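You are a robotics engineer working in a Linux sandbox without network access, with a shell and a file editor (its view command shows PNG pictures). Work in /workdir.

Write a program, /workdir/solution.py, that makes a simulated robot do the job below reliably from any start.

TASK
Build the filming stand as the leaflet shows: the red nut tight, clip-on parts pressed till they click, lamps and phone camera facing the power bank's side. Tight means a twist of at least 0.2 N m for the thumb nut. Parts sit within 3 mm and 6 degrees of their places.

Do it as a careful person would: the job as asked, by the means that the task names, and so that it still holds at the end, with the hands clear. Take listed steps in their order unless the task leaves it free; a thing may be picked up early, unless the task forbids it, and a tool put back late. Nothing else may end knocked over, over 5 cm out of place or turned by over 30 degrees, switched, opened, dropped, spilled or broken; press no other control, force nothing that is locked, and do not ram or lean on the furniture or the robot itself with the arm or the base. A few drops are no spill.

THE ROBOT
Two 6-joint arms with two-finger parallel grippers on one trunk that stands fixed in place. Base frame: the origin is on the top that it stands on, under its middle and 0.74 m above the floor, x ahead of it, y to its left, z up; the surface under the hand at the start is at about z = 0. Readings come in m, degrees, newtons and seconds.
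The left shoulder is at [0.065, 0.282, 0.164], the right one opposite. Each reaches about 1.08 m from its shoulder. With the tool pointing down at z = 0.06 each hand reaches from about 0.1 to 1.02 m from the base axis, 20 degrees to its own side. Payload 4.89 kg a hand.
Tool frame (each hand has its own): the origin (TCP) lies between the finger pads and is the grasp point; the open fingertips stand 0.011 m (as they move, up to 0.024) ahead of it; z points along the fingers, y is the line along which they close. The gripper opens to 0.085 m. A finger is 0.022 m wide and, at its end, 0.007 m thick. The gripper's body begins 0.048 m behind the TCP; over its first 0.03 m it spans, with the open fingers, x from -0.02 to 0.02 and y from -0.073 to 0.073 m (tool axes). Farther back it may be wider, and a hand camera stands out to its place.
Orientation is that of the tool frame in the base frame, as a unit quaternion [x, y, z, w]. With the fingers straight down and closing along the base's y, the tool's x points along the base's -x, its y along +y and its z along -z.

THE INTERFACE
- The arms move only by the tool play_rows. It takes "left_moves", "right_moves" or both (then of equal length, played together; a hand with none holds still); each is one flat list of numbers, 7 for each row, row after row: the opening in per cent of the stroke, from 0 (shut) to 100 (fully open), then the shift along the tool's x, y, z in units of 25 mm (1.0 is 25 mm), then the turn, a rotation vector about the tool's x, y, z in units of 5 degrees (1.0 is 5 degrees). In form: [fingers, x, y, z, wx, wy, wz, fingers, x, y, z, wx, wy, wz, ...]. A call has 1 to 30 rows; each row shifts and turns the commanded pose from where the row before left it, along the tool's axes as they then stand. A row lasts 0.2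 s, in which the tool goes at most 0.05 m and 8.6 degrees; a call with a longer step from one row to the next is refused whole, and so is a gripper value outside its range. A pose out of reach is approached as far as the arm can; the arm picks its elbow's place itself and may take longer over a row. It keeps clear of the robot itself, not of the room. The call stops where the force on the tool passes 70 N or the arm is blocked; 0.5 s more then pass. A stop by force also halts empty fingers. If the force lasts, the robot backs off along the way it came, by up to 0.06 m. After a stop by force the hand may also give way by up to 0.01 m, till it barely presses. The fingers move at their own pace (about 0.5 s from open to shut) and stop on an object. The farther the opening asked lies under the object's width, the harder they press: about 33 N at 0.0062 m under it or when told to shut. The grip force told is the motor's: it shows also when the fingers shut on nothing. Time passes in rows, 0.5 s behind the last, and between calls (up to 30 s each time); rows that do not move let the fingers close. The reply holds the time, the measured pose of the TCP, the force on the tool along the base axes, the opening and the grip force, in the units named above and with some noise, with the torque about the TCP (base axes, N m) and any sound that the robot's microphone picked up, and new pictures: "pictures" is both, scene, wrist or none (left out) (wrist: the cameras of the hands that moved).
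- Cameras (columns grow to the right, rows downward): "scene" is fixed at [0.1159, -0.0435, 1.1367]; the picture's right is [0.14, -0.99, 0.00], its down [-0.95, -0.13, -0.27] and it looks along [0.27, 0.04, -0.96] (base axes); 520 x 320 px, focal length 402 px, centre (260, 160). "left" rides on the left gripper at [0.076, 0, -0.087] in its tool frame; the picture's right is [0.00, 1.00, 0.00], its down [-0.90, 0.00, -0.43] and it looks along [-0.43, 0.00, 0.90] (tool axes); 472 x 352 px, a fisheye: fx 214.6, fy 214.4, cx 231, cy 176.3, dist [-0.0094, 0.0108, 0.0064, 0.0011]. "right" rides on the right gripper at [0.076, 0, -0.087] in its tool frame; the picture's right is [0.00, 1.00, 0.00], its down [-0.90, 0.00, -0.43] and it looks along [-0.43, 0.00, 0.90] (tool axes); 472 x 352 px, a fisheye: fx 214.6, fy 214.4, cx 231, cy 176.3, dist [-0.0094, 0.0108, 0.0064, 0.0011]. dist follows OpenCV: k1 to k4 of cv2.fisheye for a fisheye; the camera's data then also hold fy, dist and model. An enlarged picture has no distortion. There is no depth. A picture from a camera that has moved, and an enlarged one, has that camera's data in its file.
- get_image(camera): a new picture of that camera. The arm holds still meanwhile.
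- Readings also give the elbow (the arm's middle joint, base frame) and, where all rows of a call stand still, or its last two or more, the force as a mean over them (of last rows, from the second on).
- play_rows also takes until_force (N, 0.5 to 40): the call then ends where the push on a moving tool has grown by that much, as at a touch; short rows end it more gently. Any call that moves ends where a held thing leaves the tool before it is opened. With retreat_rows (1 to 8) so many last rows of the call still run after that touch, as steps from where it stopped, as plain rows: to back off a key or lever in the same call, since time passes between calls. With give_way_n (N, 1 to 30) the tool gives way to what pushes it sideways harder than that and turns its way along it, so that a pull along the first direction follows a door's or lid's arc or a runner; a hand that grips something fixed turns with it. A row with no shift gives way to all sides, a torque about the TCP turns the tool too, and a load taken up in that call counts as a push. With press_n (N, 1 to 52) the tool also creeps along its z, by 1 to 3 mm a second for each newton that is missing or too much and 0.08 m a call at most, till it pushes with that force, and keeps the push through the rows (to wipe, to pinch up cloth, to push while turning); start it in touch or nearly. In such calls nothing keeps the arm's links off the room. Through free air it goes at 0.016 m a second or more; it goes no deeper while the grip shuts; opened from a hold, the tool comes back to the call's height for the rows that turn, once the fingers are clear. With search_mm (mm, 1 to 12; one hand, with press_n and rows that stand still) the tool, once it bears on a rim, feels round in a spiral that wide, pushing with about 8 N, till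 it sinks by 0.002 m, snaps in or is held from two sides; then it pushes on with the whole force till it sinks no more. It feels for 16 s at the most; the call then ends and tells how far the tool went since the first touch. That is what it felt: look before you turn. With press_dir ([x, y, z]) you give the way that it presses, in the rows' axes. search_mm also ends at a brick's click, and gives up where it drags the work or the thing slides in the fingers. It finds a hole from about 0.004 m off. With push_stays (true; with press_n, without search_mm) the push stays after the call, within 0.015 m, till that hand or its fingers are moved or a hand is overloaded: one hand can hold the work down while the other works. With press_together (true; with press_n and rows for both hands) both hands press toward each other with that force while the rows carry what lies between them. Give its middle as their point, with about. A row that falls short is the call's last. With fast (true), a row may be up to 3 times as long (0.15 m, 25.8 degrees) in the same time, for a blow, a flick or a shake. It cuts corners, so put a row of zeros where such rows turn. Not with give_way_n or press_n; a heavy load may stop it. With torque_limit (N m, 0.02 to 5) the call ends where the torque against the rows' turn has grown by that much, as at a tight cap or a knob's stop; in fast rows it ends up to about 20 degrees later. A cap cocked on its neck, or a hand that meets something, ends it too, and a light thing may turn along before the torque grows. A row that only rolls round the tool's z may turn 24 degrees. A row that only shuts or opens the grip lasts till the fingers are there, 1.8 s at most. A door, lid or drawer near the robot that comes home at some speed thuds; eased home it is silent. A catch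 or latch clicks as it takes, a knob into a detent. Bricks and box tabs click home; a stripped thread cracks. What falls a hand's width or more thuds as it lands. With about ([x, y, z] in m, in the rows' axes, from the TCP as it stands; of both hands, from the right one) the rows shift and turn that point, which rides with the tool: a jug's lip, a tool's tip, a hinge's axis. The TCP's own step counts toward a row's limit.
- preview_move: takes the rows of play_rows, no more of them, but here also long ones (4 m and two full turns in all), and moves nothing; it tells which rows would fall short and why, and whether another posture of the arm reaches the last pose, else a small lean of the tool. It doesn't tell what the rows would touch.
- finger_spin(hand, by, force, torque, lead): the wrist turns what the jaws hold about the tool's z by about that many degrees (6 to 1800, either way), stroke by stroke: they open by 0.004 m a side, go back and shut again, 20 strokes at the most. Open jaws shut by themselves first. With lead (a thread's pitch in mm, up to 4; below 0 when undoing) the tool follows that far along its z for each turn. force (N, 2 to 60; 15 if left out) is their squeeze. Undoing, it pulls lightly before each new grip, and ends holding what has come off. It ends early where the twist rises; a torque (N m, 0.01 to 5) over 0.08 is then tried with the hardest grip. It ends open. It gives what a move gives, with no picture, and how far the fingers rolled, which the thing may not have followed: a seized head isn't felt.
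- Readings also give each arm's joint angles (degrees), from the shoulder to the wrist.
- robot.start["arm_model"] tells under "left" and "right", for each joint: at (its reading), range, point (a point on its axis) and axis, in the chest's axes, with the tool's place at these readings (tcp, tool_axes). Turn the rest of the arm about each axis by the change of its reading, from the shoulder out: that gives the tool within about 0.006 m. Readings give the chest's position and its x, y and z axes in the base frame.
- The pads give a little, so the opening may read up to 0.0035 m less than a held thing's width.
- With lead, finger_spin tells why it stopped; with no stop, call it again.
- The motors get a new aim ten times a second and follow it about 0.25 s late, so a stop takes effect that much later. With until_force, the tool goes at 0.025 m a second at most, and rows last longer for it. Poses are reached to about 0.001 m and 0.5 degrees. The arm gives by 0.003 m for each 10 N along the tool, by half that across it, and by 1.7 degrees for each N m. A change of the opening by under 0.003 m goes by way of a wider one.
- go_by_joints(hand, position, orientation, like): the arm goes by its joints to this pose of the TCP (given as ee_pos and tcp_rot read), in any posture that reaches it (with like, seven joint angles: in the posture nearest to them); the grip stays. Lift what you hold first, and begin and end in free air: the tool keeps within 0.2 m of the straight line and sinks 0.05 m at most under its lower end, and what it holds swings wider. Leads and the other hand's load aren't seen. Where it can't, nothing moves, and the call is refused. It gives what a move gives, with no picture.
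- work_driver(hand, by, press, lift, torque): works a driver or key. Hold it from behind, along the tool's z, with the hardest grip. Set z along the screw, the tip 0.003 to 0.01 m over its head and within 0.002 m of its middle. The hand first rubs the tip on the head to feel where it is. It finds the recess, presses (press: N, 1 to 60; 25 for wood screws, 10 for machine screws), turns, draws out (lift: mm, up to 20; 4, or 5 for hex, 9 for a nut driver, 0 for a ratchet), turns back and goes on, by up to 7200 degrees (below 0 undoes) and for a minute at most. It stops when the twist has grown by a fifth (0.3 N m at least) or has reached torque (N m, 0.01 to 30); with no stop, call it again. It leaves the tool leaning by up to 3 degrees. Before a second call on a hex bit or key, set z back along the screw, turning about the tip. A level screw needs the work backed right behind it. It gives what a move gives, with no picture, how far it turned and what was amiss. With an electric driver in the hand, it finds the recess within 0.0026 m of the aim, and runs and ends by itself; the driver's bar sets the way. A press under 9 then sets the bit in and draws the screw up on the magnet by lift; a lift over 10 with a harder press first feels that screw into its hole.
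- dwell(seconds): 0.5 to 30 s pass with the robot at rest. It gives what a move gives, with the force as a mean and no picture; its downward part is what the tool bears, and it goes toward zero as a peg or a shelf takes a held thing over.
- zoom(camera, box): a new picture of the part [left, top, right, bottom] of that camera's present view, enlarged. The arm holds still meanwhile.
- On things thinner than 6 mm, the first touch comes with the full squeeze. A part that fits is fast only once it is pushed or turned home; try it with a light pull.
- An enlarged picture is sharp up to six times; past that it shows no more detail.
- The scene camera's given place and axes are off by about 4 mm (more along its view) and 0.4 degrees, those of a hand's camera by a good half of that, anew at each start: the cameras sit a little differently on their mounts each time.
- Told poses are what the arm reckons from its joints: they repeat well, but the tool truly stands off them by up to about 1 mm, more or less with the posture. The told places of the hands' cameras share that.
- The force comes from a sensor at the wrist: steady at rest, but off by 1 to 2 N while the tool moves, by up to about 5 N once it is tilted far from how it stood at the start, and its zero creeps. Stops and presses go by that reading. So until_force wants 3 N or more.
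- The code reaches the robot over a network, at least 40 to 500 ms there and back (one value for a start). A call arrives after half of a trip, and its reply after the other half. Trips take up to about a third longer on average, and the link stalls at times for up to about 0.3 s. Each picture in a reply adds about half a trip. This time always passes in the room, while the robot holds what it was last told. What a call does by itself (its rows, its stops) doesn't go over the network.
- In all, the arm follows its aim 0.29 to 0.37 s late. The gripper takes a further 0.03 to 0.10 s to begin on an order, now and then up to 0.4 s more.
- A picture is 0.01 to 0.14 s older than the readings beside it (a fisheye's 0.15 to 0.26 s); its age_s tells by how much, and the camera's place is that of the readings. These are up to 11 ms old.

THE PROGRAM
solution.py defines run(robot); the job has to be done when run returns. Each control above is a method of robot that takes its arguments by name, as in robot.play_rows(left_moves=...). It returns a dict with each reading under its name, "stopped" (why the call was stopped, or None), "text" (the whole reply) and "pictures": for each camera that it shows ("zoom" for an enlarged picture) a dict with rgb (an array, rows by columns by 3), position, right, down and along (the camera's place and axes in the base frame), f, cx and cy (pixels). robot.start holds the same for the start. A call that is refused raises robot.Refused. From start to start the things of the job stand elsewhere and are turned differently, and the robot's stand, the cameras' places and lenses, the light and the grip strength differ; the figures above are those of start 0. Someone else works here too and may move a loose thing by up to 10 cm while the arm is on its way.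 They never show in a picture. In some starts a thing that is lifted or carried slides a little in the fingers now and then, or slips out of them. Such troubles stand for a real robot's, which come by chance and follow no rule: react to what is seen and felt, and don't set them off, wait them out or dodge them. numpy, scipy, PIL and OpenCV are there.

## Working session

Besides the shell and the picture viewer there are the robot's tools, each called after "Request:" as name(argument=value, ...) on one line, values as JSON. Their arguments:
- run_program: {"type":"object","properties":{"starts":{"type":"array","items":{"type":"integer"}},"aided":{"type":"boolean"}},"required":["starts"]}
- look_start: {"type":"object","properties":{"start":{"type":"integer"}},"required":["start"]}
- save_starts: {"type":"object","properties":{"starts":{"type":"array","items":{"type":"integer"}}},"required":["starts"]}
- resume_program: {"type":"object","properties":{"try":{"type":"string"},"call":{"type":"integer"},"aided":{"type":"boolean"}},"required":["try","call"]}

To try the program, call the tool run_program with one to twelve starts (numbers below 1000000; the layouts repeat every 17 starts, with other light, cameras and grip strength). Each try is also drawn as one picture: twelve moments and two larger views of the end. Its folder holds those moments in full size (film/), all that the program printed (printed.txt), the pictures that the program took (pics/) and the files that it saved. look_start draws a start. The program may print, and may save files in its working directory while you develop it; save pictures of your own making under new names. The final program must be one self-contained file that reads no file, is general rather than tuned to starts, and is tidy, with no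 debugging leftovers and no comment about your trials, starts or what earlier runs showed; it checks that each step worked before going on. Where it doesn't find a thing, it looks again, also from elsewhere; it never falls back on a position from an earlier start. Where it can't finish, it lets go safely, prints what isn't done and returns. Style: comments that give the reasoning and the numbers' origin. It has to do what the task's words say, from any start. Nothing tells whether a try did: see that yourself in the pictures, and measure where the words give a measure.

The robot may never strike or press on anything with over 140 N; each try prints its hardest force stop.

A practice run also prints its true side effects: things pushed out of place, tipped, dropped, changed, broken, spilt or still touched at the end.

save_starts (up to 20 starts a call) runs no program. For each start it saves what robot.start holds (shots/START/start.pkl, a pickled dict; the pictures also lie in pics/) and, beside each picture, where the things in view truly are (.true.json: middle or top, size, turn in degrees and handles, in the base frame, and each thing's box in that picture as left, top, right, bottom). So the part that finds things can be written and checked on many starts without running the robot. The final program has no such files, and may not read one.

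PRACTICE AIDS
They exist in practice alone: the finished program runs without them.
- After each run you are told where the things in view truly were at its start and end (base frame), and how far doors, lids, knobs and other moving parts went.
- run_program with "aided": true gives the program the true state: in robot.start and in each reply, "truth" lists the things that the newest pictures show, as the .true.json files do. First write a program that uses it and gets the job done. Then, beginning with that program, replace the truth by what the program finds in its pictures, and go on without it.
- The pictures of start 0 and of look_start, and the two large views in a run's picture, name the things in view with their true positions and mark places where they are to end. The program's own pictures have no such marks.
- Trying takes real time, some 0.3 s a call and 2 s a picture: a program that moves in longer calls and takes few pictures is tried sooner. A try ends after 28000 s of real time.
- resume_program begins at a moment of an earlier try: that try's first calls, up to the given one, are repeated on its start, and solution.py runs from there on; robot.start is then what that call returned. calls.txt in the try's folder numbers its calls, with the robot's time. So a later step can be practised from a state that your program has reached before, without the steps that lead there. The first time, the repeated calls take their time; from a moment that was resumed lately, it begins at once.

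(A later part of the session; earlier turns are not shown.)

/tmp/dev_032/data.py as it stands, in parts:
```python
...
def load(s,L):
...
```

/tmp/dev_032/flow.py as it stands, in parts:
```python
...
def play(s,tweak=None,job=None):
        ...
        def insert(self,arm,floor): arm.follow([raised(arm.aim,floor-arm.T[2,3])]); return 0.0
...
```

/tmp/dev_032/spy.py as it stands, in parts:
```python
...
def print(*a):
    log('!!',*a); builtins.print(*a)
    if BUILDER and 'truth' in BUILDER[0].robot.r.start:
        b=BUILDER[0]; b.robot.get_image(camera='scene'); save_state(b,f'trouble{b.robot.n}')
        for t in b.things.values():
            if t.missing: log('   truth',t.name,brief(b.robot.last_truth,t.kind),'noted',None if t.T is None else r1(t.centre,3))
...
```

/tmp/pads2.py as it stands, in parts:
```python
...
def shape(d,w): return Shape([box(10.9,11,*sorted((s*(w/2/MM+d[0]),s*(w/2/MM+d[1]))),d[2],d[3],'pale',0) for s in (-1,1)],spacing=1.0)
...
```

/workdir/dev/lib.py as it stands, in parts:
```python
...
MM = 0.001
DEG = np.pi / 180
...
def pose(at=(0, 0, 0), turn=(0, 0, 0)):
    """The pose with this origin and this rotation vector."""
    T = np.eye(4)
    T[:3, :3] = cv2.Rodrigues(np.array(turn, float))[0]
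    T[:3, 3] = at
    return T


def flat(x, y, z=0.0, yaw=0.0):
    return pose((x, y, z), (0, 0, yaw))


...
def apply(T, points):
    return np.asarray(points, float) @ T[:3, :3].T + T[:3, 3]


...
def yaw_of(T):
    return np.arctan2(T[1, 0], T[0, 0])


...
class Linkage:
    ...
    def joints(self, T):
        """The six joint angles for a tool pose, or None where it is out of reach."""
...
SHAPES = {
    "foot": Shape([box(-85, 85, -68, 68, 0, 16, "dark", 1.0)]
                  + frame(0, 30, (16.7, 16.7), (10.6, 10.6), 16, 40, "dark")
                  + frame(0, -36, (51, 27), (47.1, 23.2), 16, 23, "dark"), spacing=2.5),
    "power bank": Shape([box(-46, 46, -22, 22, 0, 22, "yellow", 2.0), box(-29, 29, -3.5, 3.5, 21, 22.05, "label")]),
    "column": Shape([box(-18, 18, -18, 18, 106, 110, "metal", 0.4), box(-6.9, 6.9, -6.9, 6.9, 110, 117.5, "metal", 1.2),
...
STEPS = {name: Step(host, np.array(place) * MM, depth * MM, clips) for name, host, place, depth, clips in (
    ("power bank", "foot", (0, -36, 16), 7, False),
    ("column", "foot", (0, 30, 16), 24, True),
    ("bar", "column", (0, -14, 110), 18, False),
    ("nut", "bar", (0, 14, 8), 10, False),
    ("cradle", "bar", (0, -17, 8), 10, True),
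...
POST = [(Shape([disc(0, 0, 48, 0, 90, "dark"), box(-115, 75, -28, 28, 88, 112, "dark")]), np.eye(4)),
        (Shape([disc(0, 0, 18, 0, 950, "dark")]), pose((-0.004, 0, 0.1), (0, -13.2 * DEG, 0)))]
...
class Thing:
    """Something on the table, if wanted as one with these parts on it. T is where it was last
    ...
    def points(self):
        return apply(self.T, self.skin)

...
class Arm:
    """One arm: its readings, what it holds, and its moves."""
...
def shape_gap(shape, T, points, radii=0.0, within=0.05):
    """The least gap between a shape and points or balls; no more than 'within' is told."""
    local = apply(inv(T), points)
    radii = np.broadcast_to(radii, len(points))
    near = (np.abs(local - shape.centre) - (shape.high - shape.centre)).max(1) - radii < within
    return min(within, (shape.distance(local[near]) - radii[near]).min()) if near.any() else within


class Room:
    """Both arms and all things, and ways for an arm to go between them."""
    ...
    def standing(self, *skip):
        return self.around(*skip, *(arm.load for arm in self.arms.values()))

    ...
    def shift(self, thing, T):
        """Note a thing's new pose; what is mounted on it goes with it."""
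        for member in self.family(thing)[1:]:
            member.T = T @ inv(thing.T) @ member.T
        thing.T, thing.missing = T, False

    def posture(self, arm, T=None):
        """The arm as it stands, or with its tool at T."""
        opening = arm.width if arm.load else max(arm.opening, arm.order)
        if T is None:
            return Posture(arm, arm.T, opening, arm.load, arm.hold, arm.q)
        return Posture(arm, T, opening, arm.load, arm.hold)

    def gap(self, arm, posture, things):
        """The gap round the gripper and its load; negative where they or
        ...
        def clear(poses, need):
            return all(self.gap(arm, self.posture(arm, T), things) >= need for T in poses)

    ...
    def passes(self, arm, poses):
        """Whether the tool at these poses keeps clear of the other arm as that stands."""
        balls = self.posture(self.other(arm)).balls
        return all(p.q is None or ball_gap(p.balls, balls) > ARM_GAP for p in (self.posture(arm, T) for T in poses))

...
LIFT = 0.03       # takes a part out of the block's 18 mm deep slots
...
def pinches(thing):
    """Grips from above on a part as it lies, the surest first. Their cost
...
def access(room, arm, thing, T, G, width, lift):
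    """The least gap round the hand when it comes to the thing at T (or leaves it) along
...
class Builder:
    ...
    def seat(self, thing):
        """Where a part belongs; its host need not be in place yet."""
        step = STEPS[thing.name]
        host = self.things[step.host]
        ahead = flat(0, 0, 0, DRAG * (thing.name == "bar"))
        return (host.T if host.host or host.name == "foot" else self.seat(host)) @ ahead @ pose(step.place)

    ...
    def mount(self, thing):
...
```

View /tmp/g.png

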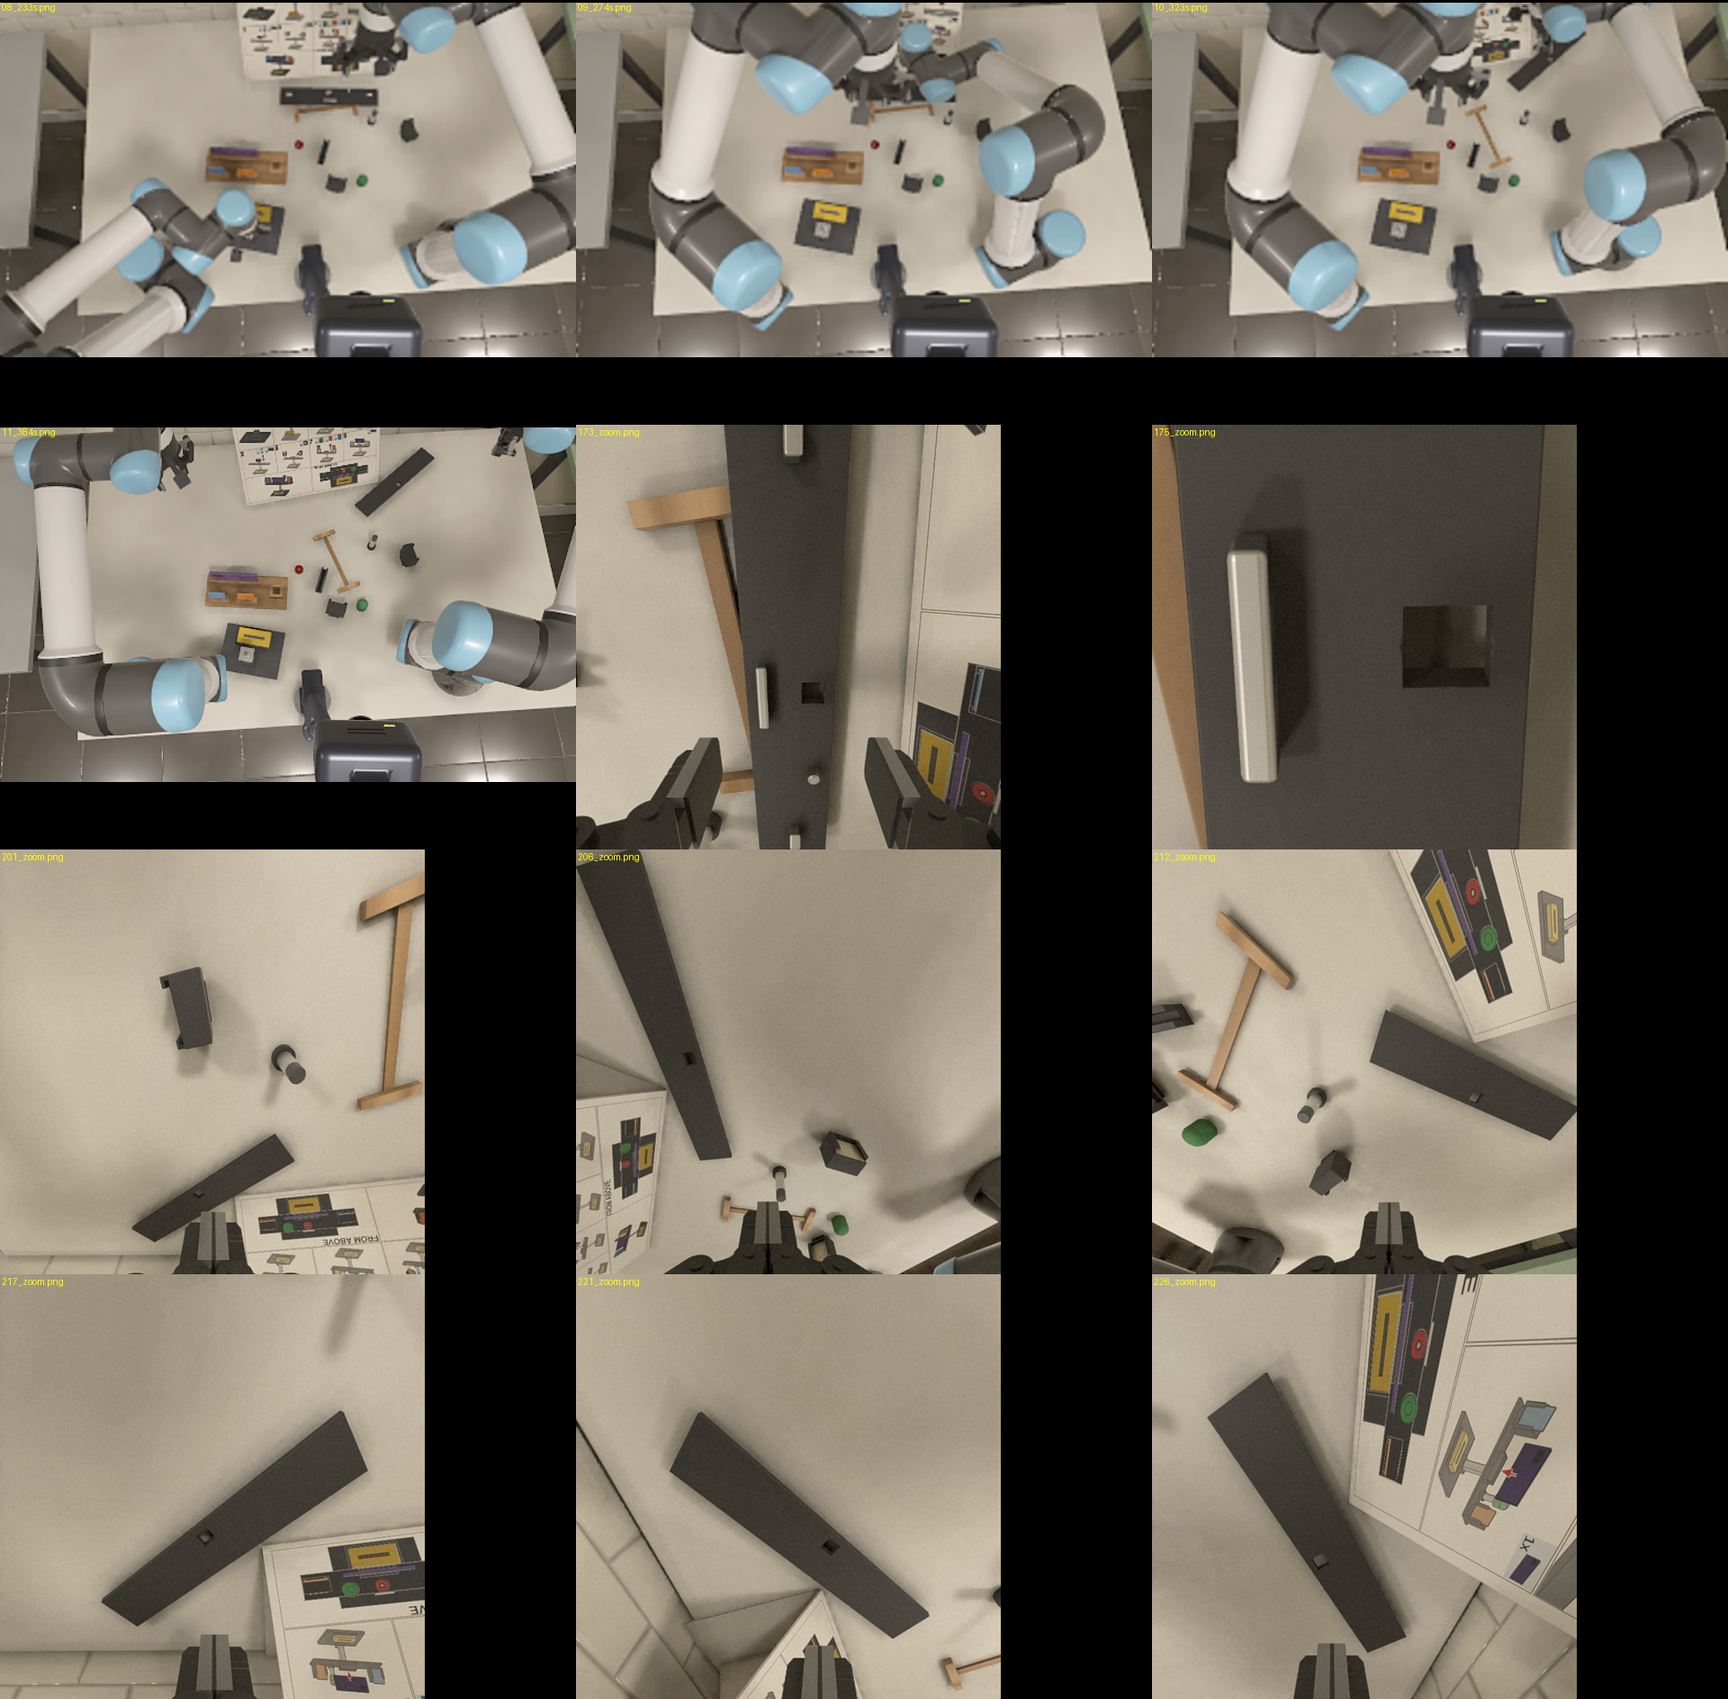

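```bash
cd /workdir; cat dev/flow.py | head -c 6000; echo ------; cat dev/recover.py | head -c 4000; echo -----; cat dev/fake.py | head -c 5000
```

```text
"""Whole job offline: kinematics only, vision and contact stubbed. flow.py layouts... (>=100: random layouts)"""
import sys,time,pickle,traceback; sys.path.insert(0,'/workdir/dev')
import lib as L, fake, numpy as np
from lib import *
import os; PRESS=os.environ.get("PRESS")
LAY=pickle.load(open('/workdir/dev/layouts.pkl','rb'))
def layout(s):
    if s<100: return dict(LAY[s])
    rng=np.random.default_rng(s); base=dict(LAY[s%17]); out={n:base[n] for n in ('leaflet','bar','bar rest','block','phone','blue filter','orange filter')}
    th={n:Thing(n) for n in NAMES}
    for n in ['foot']+[n for n in base if n not in out and n!='foot']:
        for k in range(5000):
            T=flat(rng.uniform(.15,.35),rng.uniform(-.1,.1),0,rng.uniform(-3.14,3.14)) if n=='foot' else flat(rng.uniform(.1,.56),rng.uniform(-.48,.48),0,rng.uniform(-3.14,3.14))
            pts=np.vstack([apply(W,th[m].skin) for m,W in out.items()]+[apply(W,sh.skin(.01)) for sh,W in POST[:1]])*(1,1,0)+(0,0,.002)
            p=apply(T,th[n].skin)
            if shape_gap(th[n].shape,T,pts,within=.05)>(0.02 if k<2000 else 0.005) and np.hypot(p[:,0]-.06,abs(p[:,1])-.42).min()>(0.24 if n=='column' else 0.095): break
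        out[n]=T
    return out
def play(s,tweak=None,job=None):
    robot=fake.Fake(s%17,L); truth=layout(s); notes=[]
    if tweak: tweak(truth)
    class S(Scout):
        def spot(self,th,views,area,fallen=False): self.room.shift(th,truth[th.name]); return True
        def height_over_seat(self,*a,**k): return 0.0
        def review(self,*a): pass
        def find(self,th): th.missing=False
        def look(self,*a): return []
        def confirm(self,*a): return True
        def look_in_hand(self,arm): return True
    class B(Builder):
        def grasp(self,arm,th,grip):
            notes.append(f'{th.name[:6]}:{arm.hand[0]}{grip.width/MM:.0f}'+(f'/{np.arccos(-grip.G[2,2])/DEG:.0f}' if grip.G[2,2]>-.999 else '')+'?'*(not grip.firm))
            robot.width[arm.hand]=grip.width; Builder.grasp(self,arm,th,grip)
        def let_go(self,arm,*a): L.Builder.let_go(arm,*a); robot.width[arm.hand]=0
        def insert(self,arm,floor): arm.follow([raised(arm.aim,floor-arm.T[2,3])]); return 0.0
        def screw_down(self,arm,home): return 1
        def secure(self,s):
            if PRESS: self.press(s[0],0) if s[0].host else 0; self.press(s[1],0) if STEPS[s[1].name].clips else 0
            return True
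        def sink(self,*a): notes.append("p")
        def put_down(self,arm,*a):
            notes.append('DOWN'); push=arm.push; arm.push=lambda d,f: push(0.008,f); r=Builder.put_down(self,arm,*a); del arm.push; return r
    L.print=lambda *a: notes.append('!!'+' '.join(map(str,a)))
    b=B(robot); b.scout=S(b.room); b.scout.eyes.calibrate=lambda *a: True; t0=time.time()
    try: job(b,truth,notes) if job else (b.build(),[b.stand_clear(a) for a in b.room.arms.values()])
    except Trouble as e: notes.append(f'*** {e}')
    except Exception: notes.append(traceback.format_exc())
    print(s,f'{time.time()-t0:.0f}s calls {robot.calls}',' '.join(notes),flush=True)
    return b
if __name__=='__main__':
    for s in map(int,sys.argv[1:]): play(s)
------
"""recover.py first last [part]: offline recovery from a random fall"""
import sys; sys.path.insert(0,'/workdir/dev')
from flow import *
def case(seed,only=None):
    rng=np.random.default_rng(seed); names=list(STEPS); name=only or names[seed%12]
    def job(b,truth,notes):
        room=b.room; room.least_swing={}
        for n,T in truth.items(): room.shift(room.things[n],T)
        for n in names[:names.index(name)]:
            t=room.things[n]; t.T=b.seat(t); t.host=room.things[STEPS[n].host]
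        th=room.things[name]; a,c=th.centre[:2],b.seat(th)[:2,3]
        for k in range(2000):
            R=Rotation.create_group('O')[int(rng.integers(24))]
            T=laid_level(th,pose((0,0,-1),(Rotation.from_rotvec((0,0,rng.uniform(0,6.28)))*R).as_rotvec()))
            p=apply(T,th.skin); size=np.ptp(p,axis=0)
            if size[2]>1.3*np.sort(th.shape.high-th.shape.low)[1] or th.kind in THIN and size[2]>0.012 or name=='bar' and size[2]>0.03: continue
            if th.shape.round.all() and abs(T[2,2])<0.9: T=T@flat(0,0,0,np.arctan2(T[2,1],T[2,0]))
            at=a+rng.random()*(c-a)+rng.normal(0,0.05,2); T=moved(T,(*(at-apply(T,th.shape.centre)[:2]),0)); p=apply(T,th.skin)
            if min(shape_gap(s,W,p) for s,W in room.around(th)+POST)>0.001 and np.hypot(p[:,0]-.06,abs(p[:,1])-.42).min()>0.08 and p[:,0].min()>0: break
        th.T=T; near=min((shape_gap(t.shape,t.T,p),t.name) for t in room.things.values() if t is not th)
        notes.append(f'#{seed} [{name} up{np.round(T[2,:3]).astype(int).tolist()} at {np.round(th.centre[:2],2)} {near[1]} {near[0]/MM:.0f}]')
        b.mount(th)
    return play(seed%17,job=job)
if __name__=='__main__':
    for seed in range(int(sys.argv[1]),int(sys.argv[2])): case(seed,*sys.argv[3:])
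-----
"""Kinematic stand-in for the robot (no physics, blank pictures) for planning tests."""
import pickle, json, numpy as np
from scipy.spatial.transform import Rotation
def truth_of(s):
    return sum([json.load(open(f'/workdir/shots/{s}/pics/000_{c}.true.json'))['things'] for c in ('scene','left','right')],[])
class Fake:
    class Refused(Exception): pass
    def __init__(self,s,L):
        self.L=L; self.start=pickle.load(open(f'/workdir/shots/{s}/start.pkl','rb')); self.start['truth']=truth_of(s)
        self.state={k:v for k,v in self.start.items() if k.startswith(('left','right'))}
        self.link={h:L.Linkage(self.start,h) for h in L.HANDS}
        self.T={h:L.pose(self.start[h+'_ee_pos'],Rotation.from_quat(self.start[h+'_tcp_rot']).as_rotvec()) for h in L.HANDS}
        self.in_tool={h:L.inv(self.T[h])@L.camera_pose(self.start['pictures'][h]) for h in L.HANDS}
        self.calls=0; self.rows=0; self.width={h:0 for h in L.HANDS}
    def play_rows(self,left_moves=None,right_moves=None,**o):
        L=self.L; self.calls+=1
        for h,m in (('left',left_moves),('right',right_moves)):
            if m is None: continue
            m=np.array(m).reshape(-1,7); assert len(m)<=30; self.rows+=len(m)
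            for r in m:
                assert np.linalg.norm(r[1:4])*0.025<=0.05 and np.linalg.norm(r[4:])*5<=8.6+(16 if abs(r[4:6]).max()<1e-6 else 0),r
                self.T[h]=self.T[h]@L.pose(r[1:4]*0.025,r[4:]*5*L.DEG)
            q=self.link[h].joints(self.T[h]); assert q is not None,self.T[h]
            self.state[h+'_ee_pos']=list(self.T[h][:3,3]); self.state[h+'_tcp_rot']=list(Rotation.from_matrix(self.T[h][:3,:3]).as_quat())
            self.state[h+'_joint angles']=list(np.insert(q,2,0)/L.DEG); self.state[h+'_opening']=max(self.width[h],m[-1,0]/100*0.085)
        return dict(self.state,stopped=None,text='')
    def preview_move(self,**o): return dict(text='every row is in reach')
    def zoom(self,camera,box):
        T=self.T[camera]@self.in_tool[camera]
        return dict(pictures=dict(zoom=dict(rgb=np.zeros((8,8,3),'uint8'),position=T[:3,3],right=T[:3,0],down=T[:3,1],along=T[:3,2],f=300,cx=4,cy=4)))
```

```bash
cd /workdir; cat > dev/carry.py <<'E'
"""carry.py layouts: per carried part: rows carried, top height of its lowest point, mean height, rows over the leaflet"""
import sys; sys.path.insert(0,'/workdir/dev')
import flow
from flow import *
S={}
orig=L.Arm.play
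def play_(self,rows,**o):
    if self.load:
        T=self.aim
        for r in rows:
            T=T@pose(np.array(r[1:4])*.025,np.array(r[4:])*5*DEG); p=apply(T@self.hold,self.load.skin)
            if np.abs(r[1:]).max()>1e-6: S.setdefault(self.load.name,[]).append((p[:,2].min(),p[:,0].max(),*p.mean(0)[:2]))
    return orig(self,rows,**o)
L.Arm.play=play_
tot={}
for s in map(int,sys.argv[1:]):
    S.clear(); import io,contextlib
    with contextlib.redirect_stdout(io.StringIO()) as f: flow.play(s)
    if '***' in f.getvalue() or '!!' in f.getvalue() or 'Trace' in f.getvalue(): print(f.getvalue())
    print(s,' '.join(f'{n[:4]}:{len(v)}/{np.array(v)[:,0].max()*100:.0f}'+('*' if np.array(v)[:,1].max()>.6 else '') for n,v in S.items()),flush=True)
    if os.environ.get('SHOW'): print(np.round(S[os.environ['SHOW']],3)[::2])
E
export OMP_NUM_THREADS=1 OPENBLAS_NUM_THREADS=1; (timeout 280 python3 dev/carry.py 0 1 2 3 4 5 6 7 8 >/tmp/a.txt) & (timeout 280 python3 dev/carry.py 9 10 11 12 13 14 15 16 >/tmp/b.txt); wait; cat /tmp/a.txt /tmp/b.txt | head -c 5000; SHOW=bar timeout 100 python3 dev/carry.py 13 | head -c 3000
```

```text
0 powe:73/15 colu:39/7 bar:57/17 nut:37/17 crad:41/17 micr:67/21 left:68/17 righ:85/24 wind:48/23 blue:53/23 oran:65/24 phon:45/19
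1 powe:57/6 colu:46/7 bar:55/17 nut:47/17 crad:54/18 micr:42/17 left:69/17 righ:56/18 wind:45/23 blue:60/23 oran:82/24 phon:83/24
2 powe:69/15 colu:46/6 bar:55/18 nut:35/17 crad:62/17 micr:73/21 left:41/17 righ:75/17 wind:48/23 blue:69/23 oran:57/24 phon:63/19
3 powe:53/6 colu:50/6 bar:55/17 nut:56/17 crad:69/18 micr:72/21 left:51/17 righ:60/17 wind:62/23 blue:75/23 oran:63/24 phon:61/19
4 powe:36/5 colu:53/6 bar:53/17 nut:46/17 crad:60/17 micr:34/17 left:79/21 righ:55/18 wind:43/23 blue:55/23 oran:92/27 phon:79/24
5 powe:41/6 colu:43/7 nut:77/17 bar:53/17 crad:56/18 micr:41/17 left:65/17 righ:46/17 wind:49/23 blue:46/23 oran:85/27 phon:75/24
6 powe:37/5 colu:56/7 bar:54/18 nut:55/18 crad:55/17 micr:60/21 left:88/24 righ:76/17 wind:46/23 blue:63/23 oran:74/23 phon:84/24
7 powe:40/5 colu:63/9* bar:59/18 nut:48/17 crad:42/17 micr:62/20 left:58/17 righ:75/24 wind:56/24 blue:62/23 oran:67/24 phon:51/19
8 powe:43/6 colu:38/6 bar:37/17 nut:65/17 crad:59/18 micr:43/17 left:89/21 righ:55/18 wind:53/23 blue:57/23 oran:69/23 phon:80/24
9 powe:54/6* colu:52/6 bar:58/18 nut:42/17 crad:61/17 micr:64/21 left:48/17 righ:85/24 wind:44/23 blue:47/23 oran:66/24 phon:45/19
10 powe:95/15 colu:30/6 bar:44/17 nut:53/17 crad:48/17 micr:47/17 left:72/21 righ:53/18 wind:60/23 blue:65/23 oran:62/23 phon:93/27
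11 powe:64/6 colu:29/7 bar:59/17 nut:43/17 crad:37/17 micr:53/17 left:67/21 righ:50/17 wind:58/23 blue:58/23 oran:52/23 phon:84/27
12 powe:48/9 colu:42/7 nut:76/17 bar:47/17 crad:49/18 micr:69/21 left:69/17 righ:84/24 wind:46/23 blue:54/23 oran:68/24 phon:46/19
13 powe:69/12 colu:67/12 bar:124/43* nut:50/17 crad:54/17 micr:68/17 left:61/17 righ:50/17 wind:60/23 blue:48/23 oran:44/23 phon:48/19
14 powe:51/6 colu:34/6 bar:37/17 nut:43/17 crad:47/17 micr:53/17 left:74/21 righ:49/18 wind:67/23 blue:44/23 oran:80/24 phon:77/24
15 powe:48/6 colu:39/7 bar:73/17* nut:49/17 crad:59/17 micr:77/21 left:68/17 righ:89/24 wind:77/23 blue:72/23 oran:57/24 phon:64/19
16 powe:42/6 colu:44/6 bar:73/17 nut:63/17 crad:52/18 micr:73/21 left:51/17 righ:87/26 wind:69/23 blue:68/23 oran:53/24 phon:66/19
13 powe:69/12 colu:67/12 bar:124/43* nut:50/17 crad:54/17 micr:68/17 left:61/17 righ:50/17 wind:60/23 blue:48/23 oran:44/23 phon:48/19
[[ 0.017  0.575  0.534 -0.096]
 [ 0.027  0.575  0.534 -0.096]
 [ 0.037  0.575  0.534 -0.096]
 [ 0.053  0.585  0.54  -0.105]
 [ 0.074  0.603  0.553 -0.125]
 [ 0.096  0.619  0.563 -0.145]
 [ 0.117  0.634  0.572 -0.165]
 [ 0.139  0.646  0.579 -0.186]
 [ 0.16   0.656  0.584 -0.208]
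 [ 0.182  0.664  0.587 -0.229]
 [ 0.203  0.67   0.587 -0.251]
 [ 0.225  0.674  0.586 -0.272]
 [ 0.246  0.676  0.583 -0.293]
 [ 0.268  0.675  0.577 -0.313]
 [ 0.289  0.672  0.57  -0.333]
 [ 0.31   0.668  0.561 -0.351]
 [ 0.332  0.661  0.55  -0.369]
 [ 0.353  0.652  0.537 -0.385]
 [ 0.375  0.642  0.523 -0.4  ]
 [ 0.396  0.63   0.507 -0.414]
 [ 0.418  0.616  0.49  -0.426]
 [ 0.423  0.607  0.486 -0.42 ]
 [ 0.412  0.601  0.496 -0.397]
 [ 0.402  0.592  0.505 -0.372]
 [ 0.391  0.578  0.512 -0.346]
 [ 0.38   0.561  0.517 -0.32 ]
 [ 0.369  0.555  0.52  -0.292]
 [ 0.358  0.579  0.521 -0.263]
 [ 0.347  0.599  0.52  -0.234]
 [ 0.337  0.615  0.517 -0.205]
 [ 0.328  0.625  0.513 -0.18 ]
 [ 0.32   0.631  0.509 -0.16 ]
 [ 0.313  0.634  0.503 -0.14 ]
 [ 0.306  0.634  0.497 -0.12 ]
 [ 0.299  0.633  0.489 -0.1  ]
 [ 0.292  0.629  0.481 -0.081]
 [ 0.284  0.622  0.471 -0.061]
 [ 0.277  0.613  0.461 -0.042]
 [ 0.27   0.6    0.449 -0.023]
 [ 0.263  0.586  0.437 -0.005]
 [ 0.256  0.574  0.423  0.013]
 [ 0.248  0.56   0.409  0.03 ]
 [ 0.241  0.544  0.393  0.047]
 [ 0.234  0.525  0.377  0.064]
 [ 0.227  0.503  0.36   0.079]
 [ 0.219  0.479  0.342  0.094]
 [ 0.212  0.453  0.323  0.109]
 [ 0.205  0.425  0.304  0.122]
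 [ 0.198  0.395  0.283  0.134]
 [ 0.191  0.363  0.262  0.146]
 [ 0.183  0.328  0.24   0.157]
 [ 0.176  0.293  0.218  0.167]
 [ 0.169  0.256  0.195  0.176]
 [ 0.169  0.239  0.178  0.172]
 [ 0.169  0.222  0.162  0.169]
 [ 0.169  0.205  0.145  0.166]
 [ 0.167  0.197  0.136  0.164]
 [ 0.164  0.197  0.136  0.164]
 [ 0.16   0.197  0.136  0.164]
 [ 0.156  0.197  0.136  0.164]
 [ 0.153  0.197  0.136  0.164]
 [ 0.149  0.197  0.136  0.164]]
```

```bash
cd /workdir; cat dev/p8_find.py | sed -n 95,245p | head -c 11000; cat > /tmp/r115.py <<'E'
import sys; sys.path.insert(0,'/workdir/dev')
from flow import *
def job(b,truth,notes):
    room=b.room; room.least_swing={}
    for n,T in truth.items(): room.shift(room.things[n],T)
    for n in ('power bank','column'):
        t=room.things[n]; t.T=b.seat(t); t.host=room.things[STEPS[n].host]
    th=room.things['bar']
    th.T=flat(.656,-.314,.009,-51*DEG)@pose(turn=(np.pi,0,0))@pose(-th.shape.centre)
    print('leaflet gap',shape_gap(room.things['leaflet'].shape,room.things['leaflet'].T,th.points), th.points.min(0),th.points.max(0))
    P=pinches(th); print(len(P))
    for arm in room.arms.values():
        ok=[g for g in P if access(room,arm,th,th.T,g.G,g.width,LIFT)>0]; print(arm.hand,len(ok),[(round(g.cost,1),np.round(g.G[:3,3],3)) for g in ok[:4]])
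    b.mount(th)
play(13,job=job)
E
export OMP_NUM_THREADS=1 OPENBLAS_NUM_THREADS=1; timeout 280 python3 /tmp/r115.py | head -c 3000
```

```text
        for shape, T in things:
            points = apply(T, shape.skin(0.003))
            np.maximum.at(self.upper, self.cells(points), points[:, 2])
        self.lower = cv2.erode(self.upper, np.ones((5, 5)))

    @staticmethod
    def cells(points):
        return tuple(np.clip((points[..., k] + margin) / 0.003, 0, size - 1).astype(int)
                     for k, margin, size in ((0, 0.3, 450), (1, 0.8, 540)))

    def sunk(self, points):
        """How deep each point lies under the map, at least and at most."""
        cells = self.cells(points)
        return [heights[cells] - points[..., 2] for heights in (self.lower, self.upper)]


def guesses(shape, clues, others, area, rests, yaws):
    """The likeliest poses of a shape, the best first. It stands as in one of the rests,
    turned within the yaws, or without rests it lies in any way on anything."""
    dice = np.random.default_rng(0)
    skin = dice.permutation(shape.skin(0.006) - shape.centre)[:150].astype(np.float32)
    # It may lie under the bar as well as on it, but nothing stays on the steep
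    # leaflet, whose print looks like the parts.
    level = [(s, T) for s, T in others if s is not SHAPES["leaflet"]]
    low = [(s, T) for s, T in level if T[2, 3] < 0.1 and s is not SHAPES["bar"]]
    grounds = [] if rests else [Relief(level), Relief(low)]

    def sunk(R, at):
        points = skin @ R.transpose(0, 2, 1).astype(np.float32) + at[:, None].astype(np.float32)
        return np.array([ground.sunk(points) for ground in grounds])

    def draw(xy):
        count = len(xy)
        spin = Rotation.from_rotvec(np.outer(dice.uniform(*yaws, count), (0, 0, 1)))
        if rests:
            rest = np.array(rests)[dice.integers(len(rests), size=count)]
            heights = rest[:, 2, :3] @ shape.centre + rest[:, 2, 3]
            return spin.as_matrix() @ rest[:, :3, :3], np.column_stack([xy, heights])
        # Half of the guesses lie flat on a face, the others lean.
        lean = Rotation.from_rotvec(dice.normal(0, 25 * DEG, (count, 3)) * dice.integers(2, size=(count, 1)))
        R = (spin * lean * Rotation.create_group("O")[dice.integers(24, size=count)]).as_matrix()
        heights = sunk(R, np.pad(xy, ((0, 0), (0, 1)))).max(-1).reshape(4, count)
        return R, np.column_stack([xy, np.choose(dice.integers(4, size=count), heights)])

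    def distinct(R, at, ratings, count, distance, angle):
        chosen, free = [], np.ones(len(at), bool)
        while len(chosen) < count and free.any():
            chosen.append(np.where(free, ratings, -np.inf).argmax())
            free &= ((np.linalg.norm(at - at[chosen[-1]], axis=1) > distance)
                     | ((R * R[chosen[-1]]).sum((1, 2)) < 1 + 2 * np.cos(angle) - 1e-6))
        return R[chosen], at[chosen]

    size = min(shape.reach, 0.06)
    effort = 1 if rests else 3
    R, at = draw(area[:2] + scatter(12000 * effort) * np.subtract(area[2:], area[:2]))
    sites = distinct(R, at, rate(clues, R, at, 24), 12 * effort, 0.7 * size, np.pi)[1]
    sites = [draw(site[:2] + dice.normal(0, 0.004 + size / 4, (700 * effort, 2))) for site in sites]
    sites = [distinct(R, at, rate(clues, R, at, 32), 4 + 2 * effort, 0.01, 25 * DEG) for R, at in sites]
    R, at = (np.concatenate(column) for column in zip(*sites))
    shift, turn = ((1, 1, 0), (0, 0, 1)) if rests else ((1, 1, 1), (1, 1, 1))
    for k, step in enumerate(np.geomspace(0.006, 0.0006, 16)):
        # The parts look much the same turned round or over, so that is tried with the best.
        if k == 8 and np.ptp(yaws) > np.pi:
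            over = [(R[:4] * signs, at[:4] + (R[:4] - R[:4] * signs) @ skin.mean(0))
                    for signs in FLIPS[:1 if rests else 3]]
            R, at = (np.concatenate(column) for column in zip((R, at), *over))
        steps = step * dice.uniform(0.3, 1.3, (len(at), 32, 1)) * (np.arange(32) > 0)[:, None]
        turns = (steps * dice.normal(size=(len(at), 32, 3)) * turn).reshape(-1, 3) * 1.5 / shape.reach
        R = Rotation.from_rotvec(turns).as_matrix() @ np.repeat(R, 32, axis=0)
        at = (at[:, None] + steps * dice.normal(size=(len(at), 32, 3)) * shift).reshape(-1, 3)
        ratings = rate(clues, R, at, 64 if k < 11 else 128)
        if grounds:  # It doesn't hover, and only a little of it can sink into a slot.
            least, most = sunk(R, at).swapaxes(0, 1)
            ratings -= 30 * (np.maximum(least, 0).mean(-1) + np.maximum(-most.max(-1) - 0.002, 0)).min(0)
        best = ratings.reshape(-1, 32).argmax(1) + 32 * np.arange(len(at) // 32)
        R, at = distinct(R[best], at[best], ratings[best], max(8, int(0.78 * len(best))), 0.004, 10 * DEG)
    return [pose(a, Rotation.from_matrix(r).as_rotvec()) @ pose(-shape.centre) for r, a in zip(R, at)]


def likeness(shape, T, views, others=()):
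    """0 to 1: how well the pictures show each of the shape's tints where it should be."""
    skin, shares = shape.skin(0.004), {}
    points = apply(T, skin)
    for view in views:
        pixels = view.project(points)
        seen = view.inside(pixels)
        seen[seen] = ~view.blocked(points[seen], others)
        if seen.any():
            eye = apply(inv(T), view.eye)
            depth, solid = shape.first_hit(eye, skin[seen], 0.0)
            # Points near the outline are left out: a ray must pass through 1.5 mm of the thing.
            solid_enough = np.isfinite(depth) & np.isfinite(shape.first_hit(eye, skin[seen], 0.7 * MM)[0])
            for tint in set(shape.tints[solid[solid_enough]]):
                at = pixels[seen][solid_enough & (shape.tints[solid] == tint)]
                shares.setdefault(tint, []).extend(sample(view.tints[tint], at) / 255)
    weights = [min(len(values), 20) for values in shares.values()]
    return np.average([np.mean(values) for values in shares.values()], weights=weights) if shares else 0.0


def laid_level(thing, T):
    """The pose into which a thing at T would settle on a level surface at its lowest point."""
    middle, hull = thing.skin.mean(0), ConvexHull(thing.skin).equations
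    down = hull[:, :3] @ T[:3, :3].T
    angles = np.arccos(np.clip(-down[:, 2], -1, 1))
    # Of the faces of its hull that are nearly below, it takes the one that lets its middle sink lowest.
    k = (-hull @ (*middle, 1) + 0.002 * angles + (angles > angles.min() + 20 * DEG)).argmin()
    centre = apply(T, middle)
    T = pose(centre, unit(np.cross(down[k], (0, 0, -1))) * angles[k]) @ pose(-centre) @ T
    low = apply(T, thing.skin)[:, 2].min()
    return raised(T, -low) if low < 0.005 else T


def settle(thing, T, views, others, askew):
    """The fit of a thing that stands level, or else lies askew, within a few mm of the pose T."""
    shape = thing.shape
    turn, spans = 0.003 / shape.reach, dict(x=0.003, y=0.003, z=0.0004)
    if askew:
        spans.update(z=0.003, rx=2 * turn, ry=turn)
    if not shape.round.all() or not askew and abs(T[2, 2]) < 0.9:
        spans.update(rz=turn)
    axes = pose(apply(T, shape.centre), turn_of(T) if askew else (0, 0, 0))
    return Fit(shape, T, views, freedoms(axes, **spans), others, searched=0)


def locate(thing, views, others, area, rests, decoys):
    """The likeliest pose of the thing in these pictures, with its rank and its merit (0 to 1).
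    The decoys are places at which a close look has not shown it as it seemed to lie."""
    shape, found = thing.shape, []
    clues, yaws = [Clues(view, shape, others) for view in views], (-np.pi, np.pi)
    if thing.kind == "leaflet":  # it stands at the back and faces the robot
        area, yaws = (0.5, *area[1:]), (-130 * DEG, -50 * DEG)
    for guess in guesses(shape, clues, others, area, rests, yaws):
        near = [view for view in views if view.shows(apply(guess, shape.centre), shape.reach)]
        starts = [(guess, thing.kind == "bar")] if rests else [(laid_level(thing, guess), False), (guess, True)]
        for start, askew in starts:
            fit = settle(thing, start, near, others, askew)
            points = apply(fit.T, thing.skin)
            gaps = np.min([np.full(len(points), 1.0)] + [s.distance(apply(inv(T), points)) for s, T in others], axis=0)
            # It can't be inside anything, and only leans where it has something to lean on.
            trust = 1 - 0.6 * ramp(np.mean(gaps < -0.002), 0.03, 0.3)
            trust *= 1 if rests or not askew else 0.95 if gaps.min() < 0.004 else 0.7
            rating = trust * rate(clues, fit.T[None, :3, :3], apply(fit.T, shape.centre)[None], SAMPLES)[0]
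            merit = fit.score * likeness(shape, fit.T, near, others)
            merit *= 0.7 ** sum(np.linalg.norm(apply(fit.T, shape.centre) - decoy) < 0.04 for decoy in decoys)
            # Where nothing tells top from bottom, it is taken to be upright.
            found.append((rating * np.sqrt(merit) * (1 + 0.03 * fit.T[2, 2]), merit * min(1.0, rating / 0.3), fit.T))
    return max(found, key=lambda find: find[0])


leaflet gap -0.001201398975800236 [ 5.39841854e-01 -4.48192865e-01 -5.00000000e-04] [ 0.77215815 -0.17980713  0.0185    ]
294
left 0 []
right 0 []
13 5s calls 0 *** no hand can get at the bar
```

```bash
cd /workdir; cat > /tmp/r13.py <<'E'
import sys; sys.path.insert(0,'/workdir/dev')
import flow
from flow import *
orig=L.Room.routes
def routes(self,arm,goal):
    for k,(p,c) in enumerate(orig(self,arm,goal)):
        if arm.load and arm.load.name=='bar': print('route',k,len(p),max(T[2,3] for T in p).round(3),self.passes(arm,c[::2]), np.round(arm.q/DEG),np.round(arm.linkage.joints(goal)/DEG))
        yield p,c
L.Room.routes=routes
osw=L.Room.sweep; n=[0]
def sweep(self,arm,a,b):
    r=osw(self,arm,a,b)
    if arm.load and arm.load.name=='bar' and r and n[0]<14:
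        n[0]+=1; things=self.standing()
        print('sweep',a[2,3].round(2),b[2,3].round(2),[int(self.gap(arm,self.posture(arm,T),things)/MM) for T in r[::2]])
        if n[0]==2:
            for T in r[::2]:
                P=self.posture(arm,T); print('   ',np.round(T[:3,3],2),round(yaw_of(T)/DEG),P.own_gap.round(3),P.cargo[:,0].max().round(2),[int(shape_gap(s,W,P.cargo)/MM) for s,W in POST+[(SHAPES['leaflet'],self.things['leaflet'].T)]])
    return r
L.Room.sweep=sweep
play(13)
E
export OMP_NUM_THREADS=1 OPENBLAS_NUM_THREADS=1; timeout 280 python3 /tmp/r13.py | head -c 5000; grep -n "^TABLE" dev/p*.py
python3 - <<'E'
import json,numpy as np
j=json.load(open('/workdir/runs/032_start115/pics/217_zoom.json')); print(j)
E
```

```text
sweep 0.06 0.35 [29, 50, 41, 50, 50, 50, 50, 50, 50, 50]
sweep 0.06 0.35 [29, 50, 41, 47, 50, 50, 50, 50, 50, 50, 50]
    [ 0.53 -0.1   0.06] 85 0.264 0.57 [50, 50, 50]
    [ 0.51 -0.05  0.09] 101 0.271 0.57 [50, 50, 50]
    [ 0.49 -0.    0.12] 118 0.276 0.58 [50, 50, 50]
    [0.46 0.04 0.15] 134 0.28 0.58 [50, 50, 50]
    [0.42 0.08 0.17] 150 0.282 0.57 [50, 50, 50]
    [0.38 0.11 0.2 ] 167 0.283 0.53 [50, 50, 50]
    [0.33 0.14 0.23] -177 0.283 0.48 [50, 50, 50]
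    [0.28 0.17 0.25] -160 0.282 0.43 [50, 50, 50]
    [0.23 0.19 0.28] -144 0.282 0.37 [50, 50, 50]
    [0.17 0.2  0.31] -128 0.282 0.29 [50, 50, 50]
    [0.12 0.2  0.34] -111 0.282 0.2 [50, 50, 50]
sweep 0.06 0.35 [29, 50, 41, 50, 50, 50, 50, 50, 50, 50]
sweep 0.06 0.19 [29, 43, 19, 6, 17, 30, 9, 10, 4, 18]
sweep 0.08 0.19 [38, 50, 20, 18, 27, 39, 10, 15, 7, 19]
sweep 0.11 0.19 [41, 50, 36, 38, 45, 50, 17, 23, 12, 20]
sweep 0.14 0.19 [50, 50, 50, 50, 50, 43, 29, 25, 19, 27]
route 0 25 0.19 False [ 21.  22. 108. 130.  90. 116.] [ 75.  19.  91. 110.  90.  -2.]
sweep 0.17 0.19 [50, 50, 50, 50, 50, 50, 39, 29, 22, 27]
route 1 26 0.19 False [ 21.  22. 108. 130.  90. 116.] [ 75.  19.  91. 110.  90.  -2.]
sweep 0.2 0.2 [50, 50, 50, 50, 50, 50, 50, 41, 36, 37]
route 2 27 0.201 False [ 21.  22. 108. 130.  90. 116.] [ 75.  19.  91. 110.  90.  -2.]
sweep 0.23 0.23 [50, 50, 50, 50, 50, 50, 50, 50, 50, 50]
route 3 28 0.231 False [ 21.  22. 108. 130.  90. 116.] [ 75.  19.  91. 110.  90.  -2.]
sweep 0.26 0.26 [50, 50, 50, 50, 50, 50, 50, 50, 50, 50]
route 4 29 0.261 False [ 21.  22. 108. 130.  90. 116.] [ 75.  19.  91. 110.  90.  -2.]
sweep 0.29 0.29 [50, 50, 50, 50, 50, 50, 50, 50, 50, 50]
route 5 31 0.291 False [ 21.  22. 108. 130.  90. 116.] [ 75.  19.  91. 110.  90.  -2.]
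sweep 0.32 0.32 [50, 50, 50, 50, 50, 50, 50, 50, 50, 50]
route 6 32 0.321 False [ 21.  22. 108. 130.  90. 116.] [ 75.  19.  91. 110.  90.  -2.]
sweep 0.35 0.35 [50, 50, 50, 50, 50, 50, 50, 50, 50, 50]
route 7 33 0.351 False [ 21.  22. 108. 130.  90. 116.] [ 75.  19.  91. 110.  90.  -2.]
route 8 34 0.381 False [ 21.  22. 108. 130.  90. 116.] [ 75.  19.  91. 110.  90.  -2.]
route 9 35 0.411 False [ 21.  22. 108. 130.  90. 116.] [ 75.  19.  91. 110.  90.  -2.]
route 10 37 0.441 False [ 21.  22. 108. 130.  90. 116.] [ 75.  19.  91. 110.  90.  -2.]
route 11 38 0.471 False [ 21.  22. 108. 130.  90. 116.] [ 75.  19.  91. 110.  90.  -2.]
route 12 39 0.501 False [ 21.  22. 108. 130.  90. 116.] [ 75.  19.  91. 110.  90.  -2.]
route 13 40 0.531 False [ 21.  22. 108. 130.  90. 116.] [ 75.  19.  91. 110.  90.  -2.]
route 14 30 0.225 False [ 21.  22. 108. 130.  90. 116.] [ 75.  19.  91. 110.  90.  -2.]
route 15 36 0.376 False [ 21.  22. 108. 130.  90. 116.] [ 75.  19.  91. 110.  90.  -2.]
route 16 39 0.44 False [ 21.  22. 108. 130.  90. 116.] [ 75.  19.  91. 110.  90.  -2.]
route 17 30 0.255 False [ 21.  22. 108. 130.  90. 116.] [ 75.  19.  91. 110.  90.  -2.]
route 18 36 0.406 False [ 21.  22. 108. 130.  90. 116.] [ 75.  19.  91. 110.  90.  -2.]
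route 19 39 0.47 False [ 21.  22. 108. 130.  90. 116.] [ 75.  19.  91. 110.  90.  -2.]
route 20 30 0.285 False [ 21.  22. 108. 130.  90. 116.] [ 75.  19.  91. 110.  90.  -2.]
route 21 36 0.436 False [ 21.  22. 108. 130.  90. 116.] [ 75.  19.  91. 110.  90.  -2.]
route 22 39 0.5 False [ 21.  22. 108. 130.  90. 116.] [ 75.  19.  91. 110.  90.  -2.]
route 23 27 0.195 False [ 21.  22. 108. 130.  90. 116.] [ 75.  19.  91. 110.  90.  -2.]
route 24 41 0.299 False [ 21.  22. 108. 130.  90. 116.] [ 75.  19.  91. 110.  90.  -2.]
route 25 33 0.284 False [ 21.  22. 108. 130.  90. 116.] [ 75.  19.  91. 110.  90.  -2.]
route 26 33 0.219 False [ 21.  22. 108. 130.  90. 116.] [ 75.  19.  91. 110.  90.  -2.]
route 27 37 0.244 False [ 21.  22. 108. 130.  90. 116.] [ 75.  19.  91. 110.  90.  -2.]
route 28 53 0.505 False [ 21.  22. 108. 130.  90. 116.] [ 75.  19.  91. 110.  90.  -2.]
route 29 36 0.402 False [ 21.  22. 108. 130.  90. 116.] [ 75.  19.  91. 110.  90.  -2.]
route 0 22 0.45 True [ 21.  22. 108. 130.  90. 116.] [-20. -10.  84.  74.  90. 116.]
route 0 31 0.45 False [-20. -10.  84.  74.  90. 116.] [ 75.  19.  91. 110.  90.  -2.]
route 1 31 0.45 False [-20. -10.  84.  74.  90. 116.] [ 75.  19.  91. 110.  90.  -2.]
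route 2 31 0.45 False [-20. -10.  84.  74.  90. 116.] [ 75.  19.  91. 110.  90.  -2.]
route 3 31 0.45 False [-20. -10.  84.  74.  90. 116.] [ 75.  19.  91. 110.  90.  -2.]
route 4 31 0.45 False [-20. -10.  84.  74.  90. 116.] [ 75.  19.  91. 110.  90.  -2.]
route 5 31 0.45 False [-20. -10.  84.  74.  90. 116.] [ 75.  19.  91. 110.  90.  -2.]
route 6 30 0.45 False [-20. -10.  84.  74.  90. 116.] [ 75.  19.  91. 110.  90.  -2.]
route 7 30 0.45 False [-20. -10.  84.  74.  90. 116.] [ 75.  19.  91. 110.  90.  -2.]
route 8 30 0.45 False [-20. -10.  84.  74.  90. 116.] [ 75.  19.  91. 110.  90.  -2.]
route 9 30 0.45 False [-20. -10.  84.  74.  90. 116.] [ 75.  19.  91. 110.  90.  -2.]
route 10 30 0.45 False [-20. -10.  84.  74.  90. 116.] [ 75.  19.  91. 110.  90.  -2.dev/p8_find.py:6:TABLE = (0.0, -0.58, 0.72, 0.58)  # the part of the table that is searched: x and y, from and to
{'position': [0.5057, -0.313, 0.2933], 'right': [0.0058, 1.0, 0.002], 'down': [0.7615, -0.0057, 0.648], 'along': [0.648, -0.0023, -0.7616], 'f': 328.4, 'cx': 238.4, 'cy': 373.0, 'age_s': 0.25}
```

```bash
cd /workdir; python3 - <<'E'
import json,numpy as np,pickle,cv2
# wall position: back-project the table's back edge in the close-ups
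def bp(f,px):
    j=json.load(open(f)); d=np.array(j['along'])+np.array(j['right'])*(px[0]-j['cx'])/j['f']+np.array(j['down'])*(px[1]-j['cy'])/j['f']; p=np.array(j['position']); return p-d*p[2]/d[2]
R='/workdir/runs/032_start115/pics/'
for px in ((10,(1647-1274)/.9),(280,(1647-1274)/.9)): print(bp(R+'217_zoom.json',px))
print(bp(R+'217_zoom.json',(137/.9,(1626-1274)/.9)))
L=pickle.load(open('dev/layouts.pkl','rb'))
import sys; sys.path.insert(0,'dev'); from lib import *
for s in range(17): 
    t=Thing('leaflet'); t.T=L[s]['leaflet']; print(s,np.round(t.points[:,0].min(),3),np.round(t.points[:,0].max(),3),end='; ')
E
grep -n "make_way\|\.parks(\|\.park(" dev/p*.py dev/q*.py dev/spy.py dev/x_run.py dev/x_drop2.py
```

```text
[ 0.82434062 -0.6137486   0.        ]
[ 0.82716973 -0.25963062  0.        ]
[ 0.78369131 -0.42001407  0.        ]
0 0.584 0.793; 1 0.574 0.769; 2 0.586 0.808; 3 0.572 0.801; 4 0.612 0.821; 5 0.579 0.794; 6 0.534 0.735; 7 0.547 0.789; 8 0.576 0.805; 9 0.569 0.791; 10 0.542 0.817; 11 0.598 0.799; 12 0.567 0.776; 13 0.609 0.81; 14 0.572 0.814; 15 0.617 0.826; 16 0.564 0.765; dev/p6_arm.py:377:        return ball_gap(self.posture(other).balls, balls) > ARM_GAP + 0.01 or bool(self.parks(other, balls))
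dev/p6_arm.py:379:    def make_way(self, arm, poses, need=ARM_GAP):
dev/p6_arm.py:385:        return not other.load and self.park(other, balls, 8)
dev/p6_arm.py:398:            if retreat and not self.park(arm):
dev/p6_arm.py:402:                if not (self.make_way(arm, poses) if k in (0, 6) else self.passes(arm, poses)):
dev/p6_arm.py:424:        for park in self.parks(arm, np.vstack([self.posture(self.other(arm)).balls, avoid]))[:4]:
dev/q2_build.py:97:            self.room.make_way(arm, [backed(S @ grip.G, d) for S in (A, B) for d in (0, STAND_OFF)], 2 * ARM_GAP)
dev/q2_build.py:457:            self.room.make_way(arm, [home @ flat(0, 0, 0, a) for a in np.arange(0, 360, 30) * DEG])
dev/q2_build.py:546:        self.room.park(arm)
```

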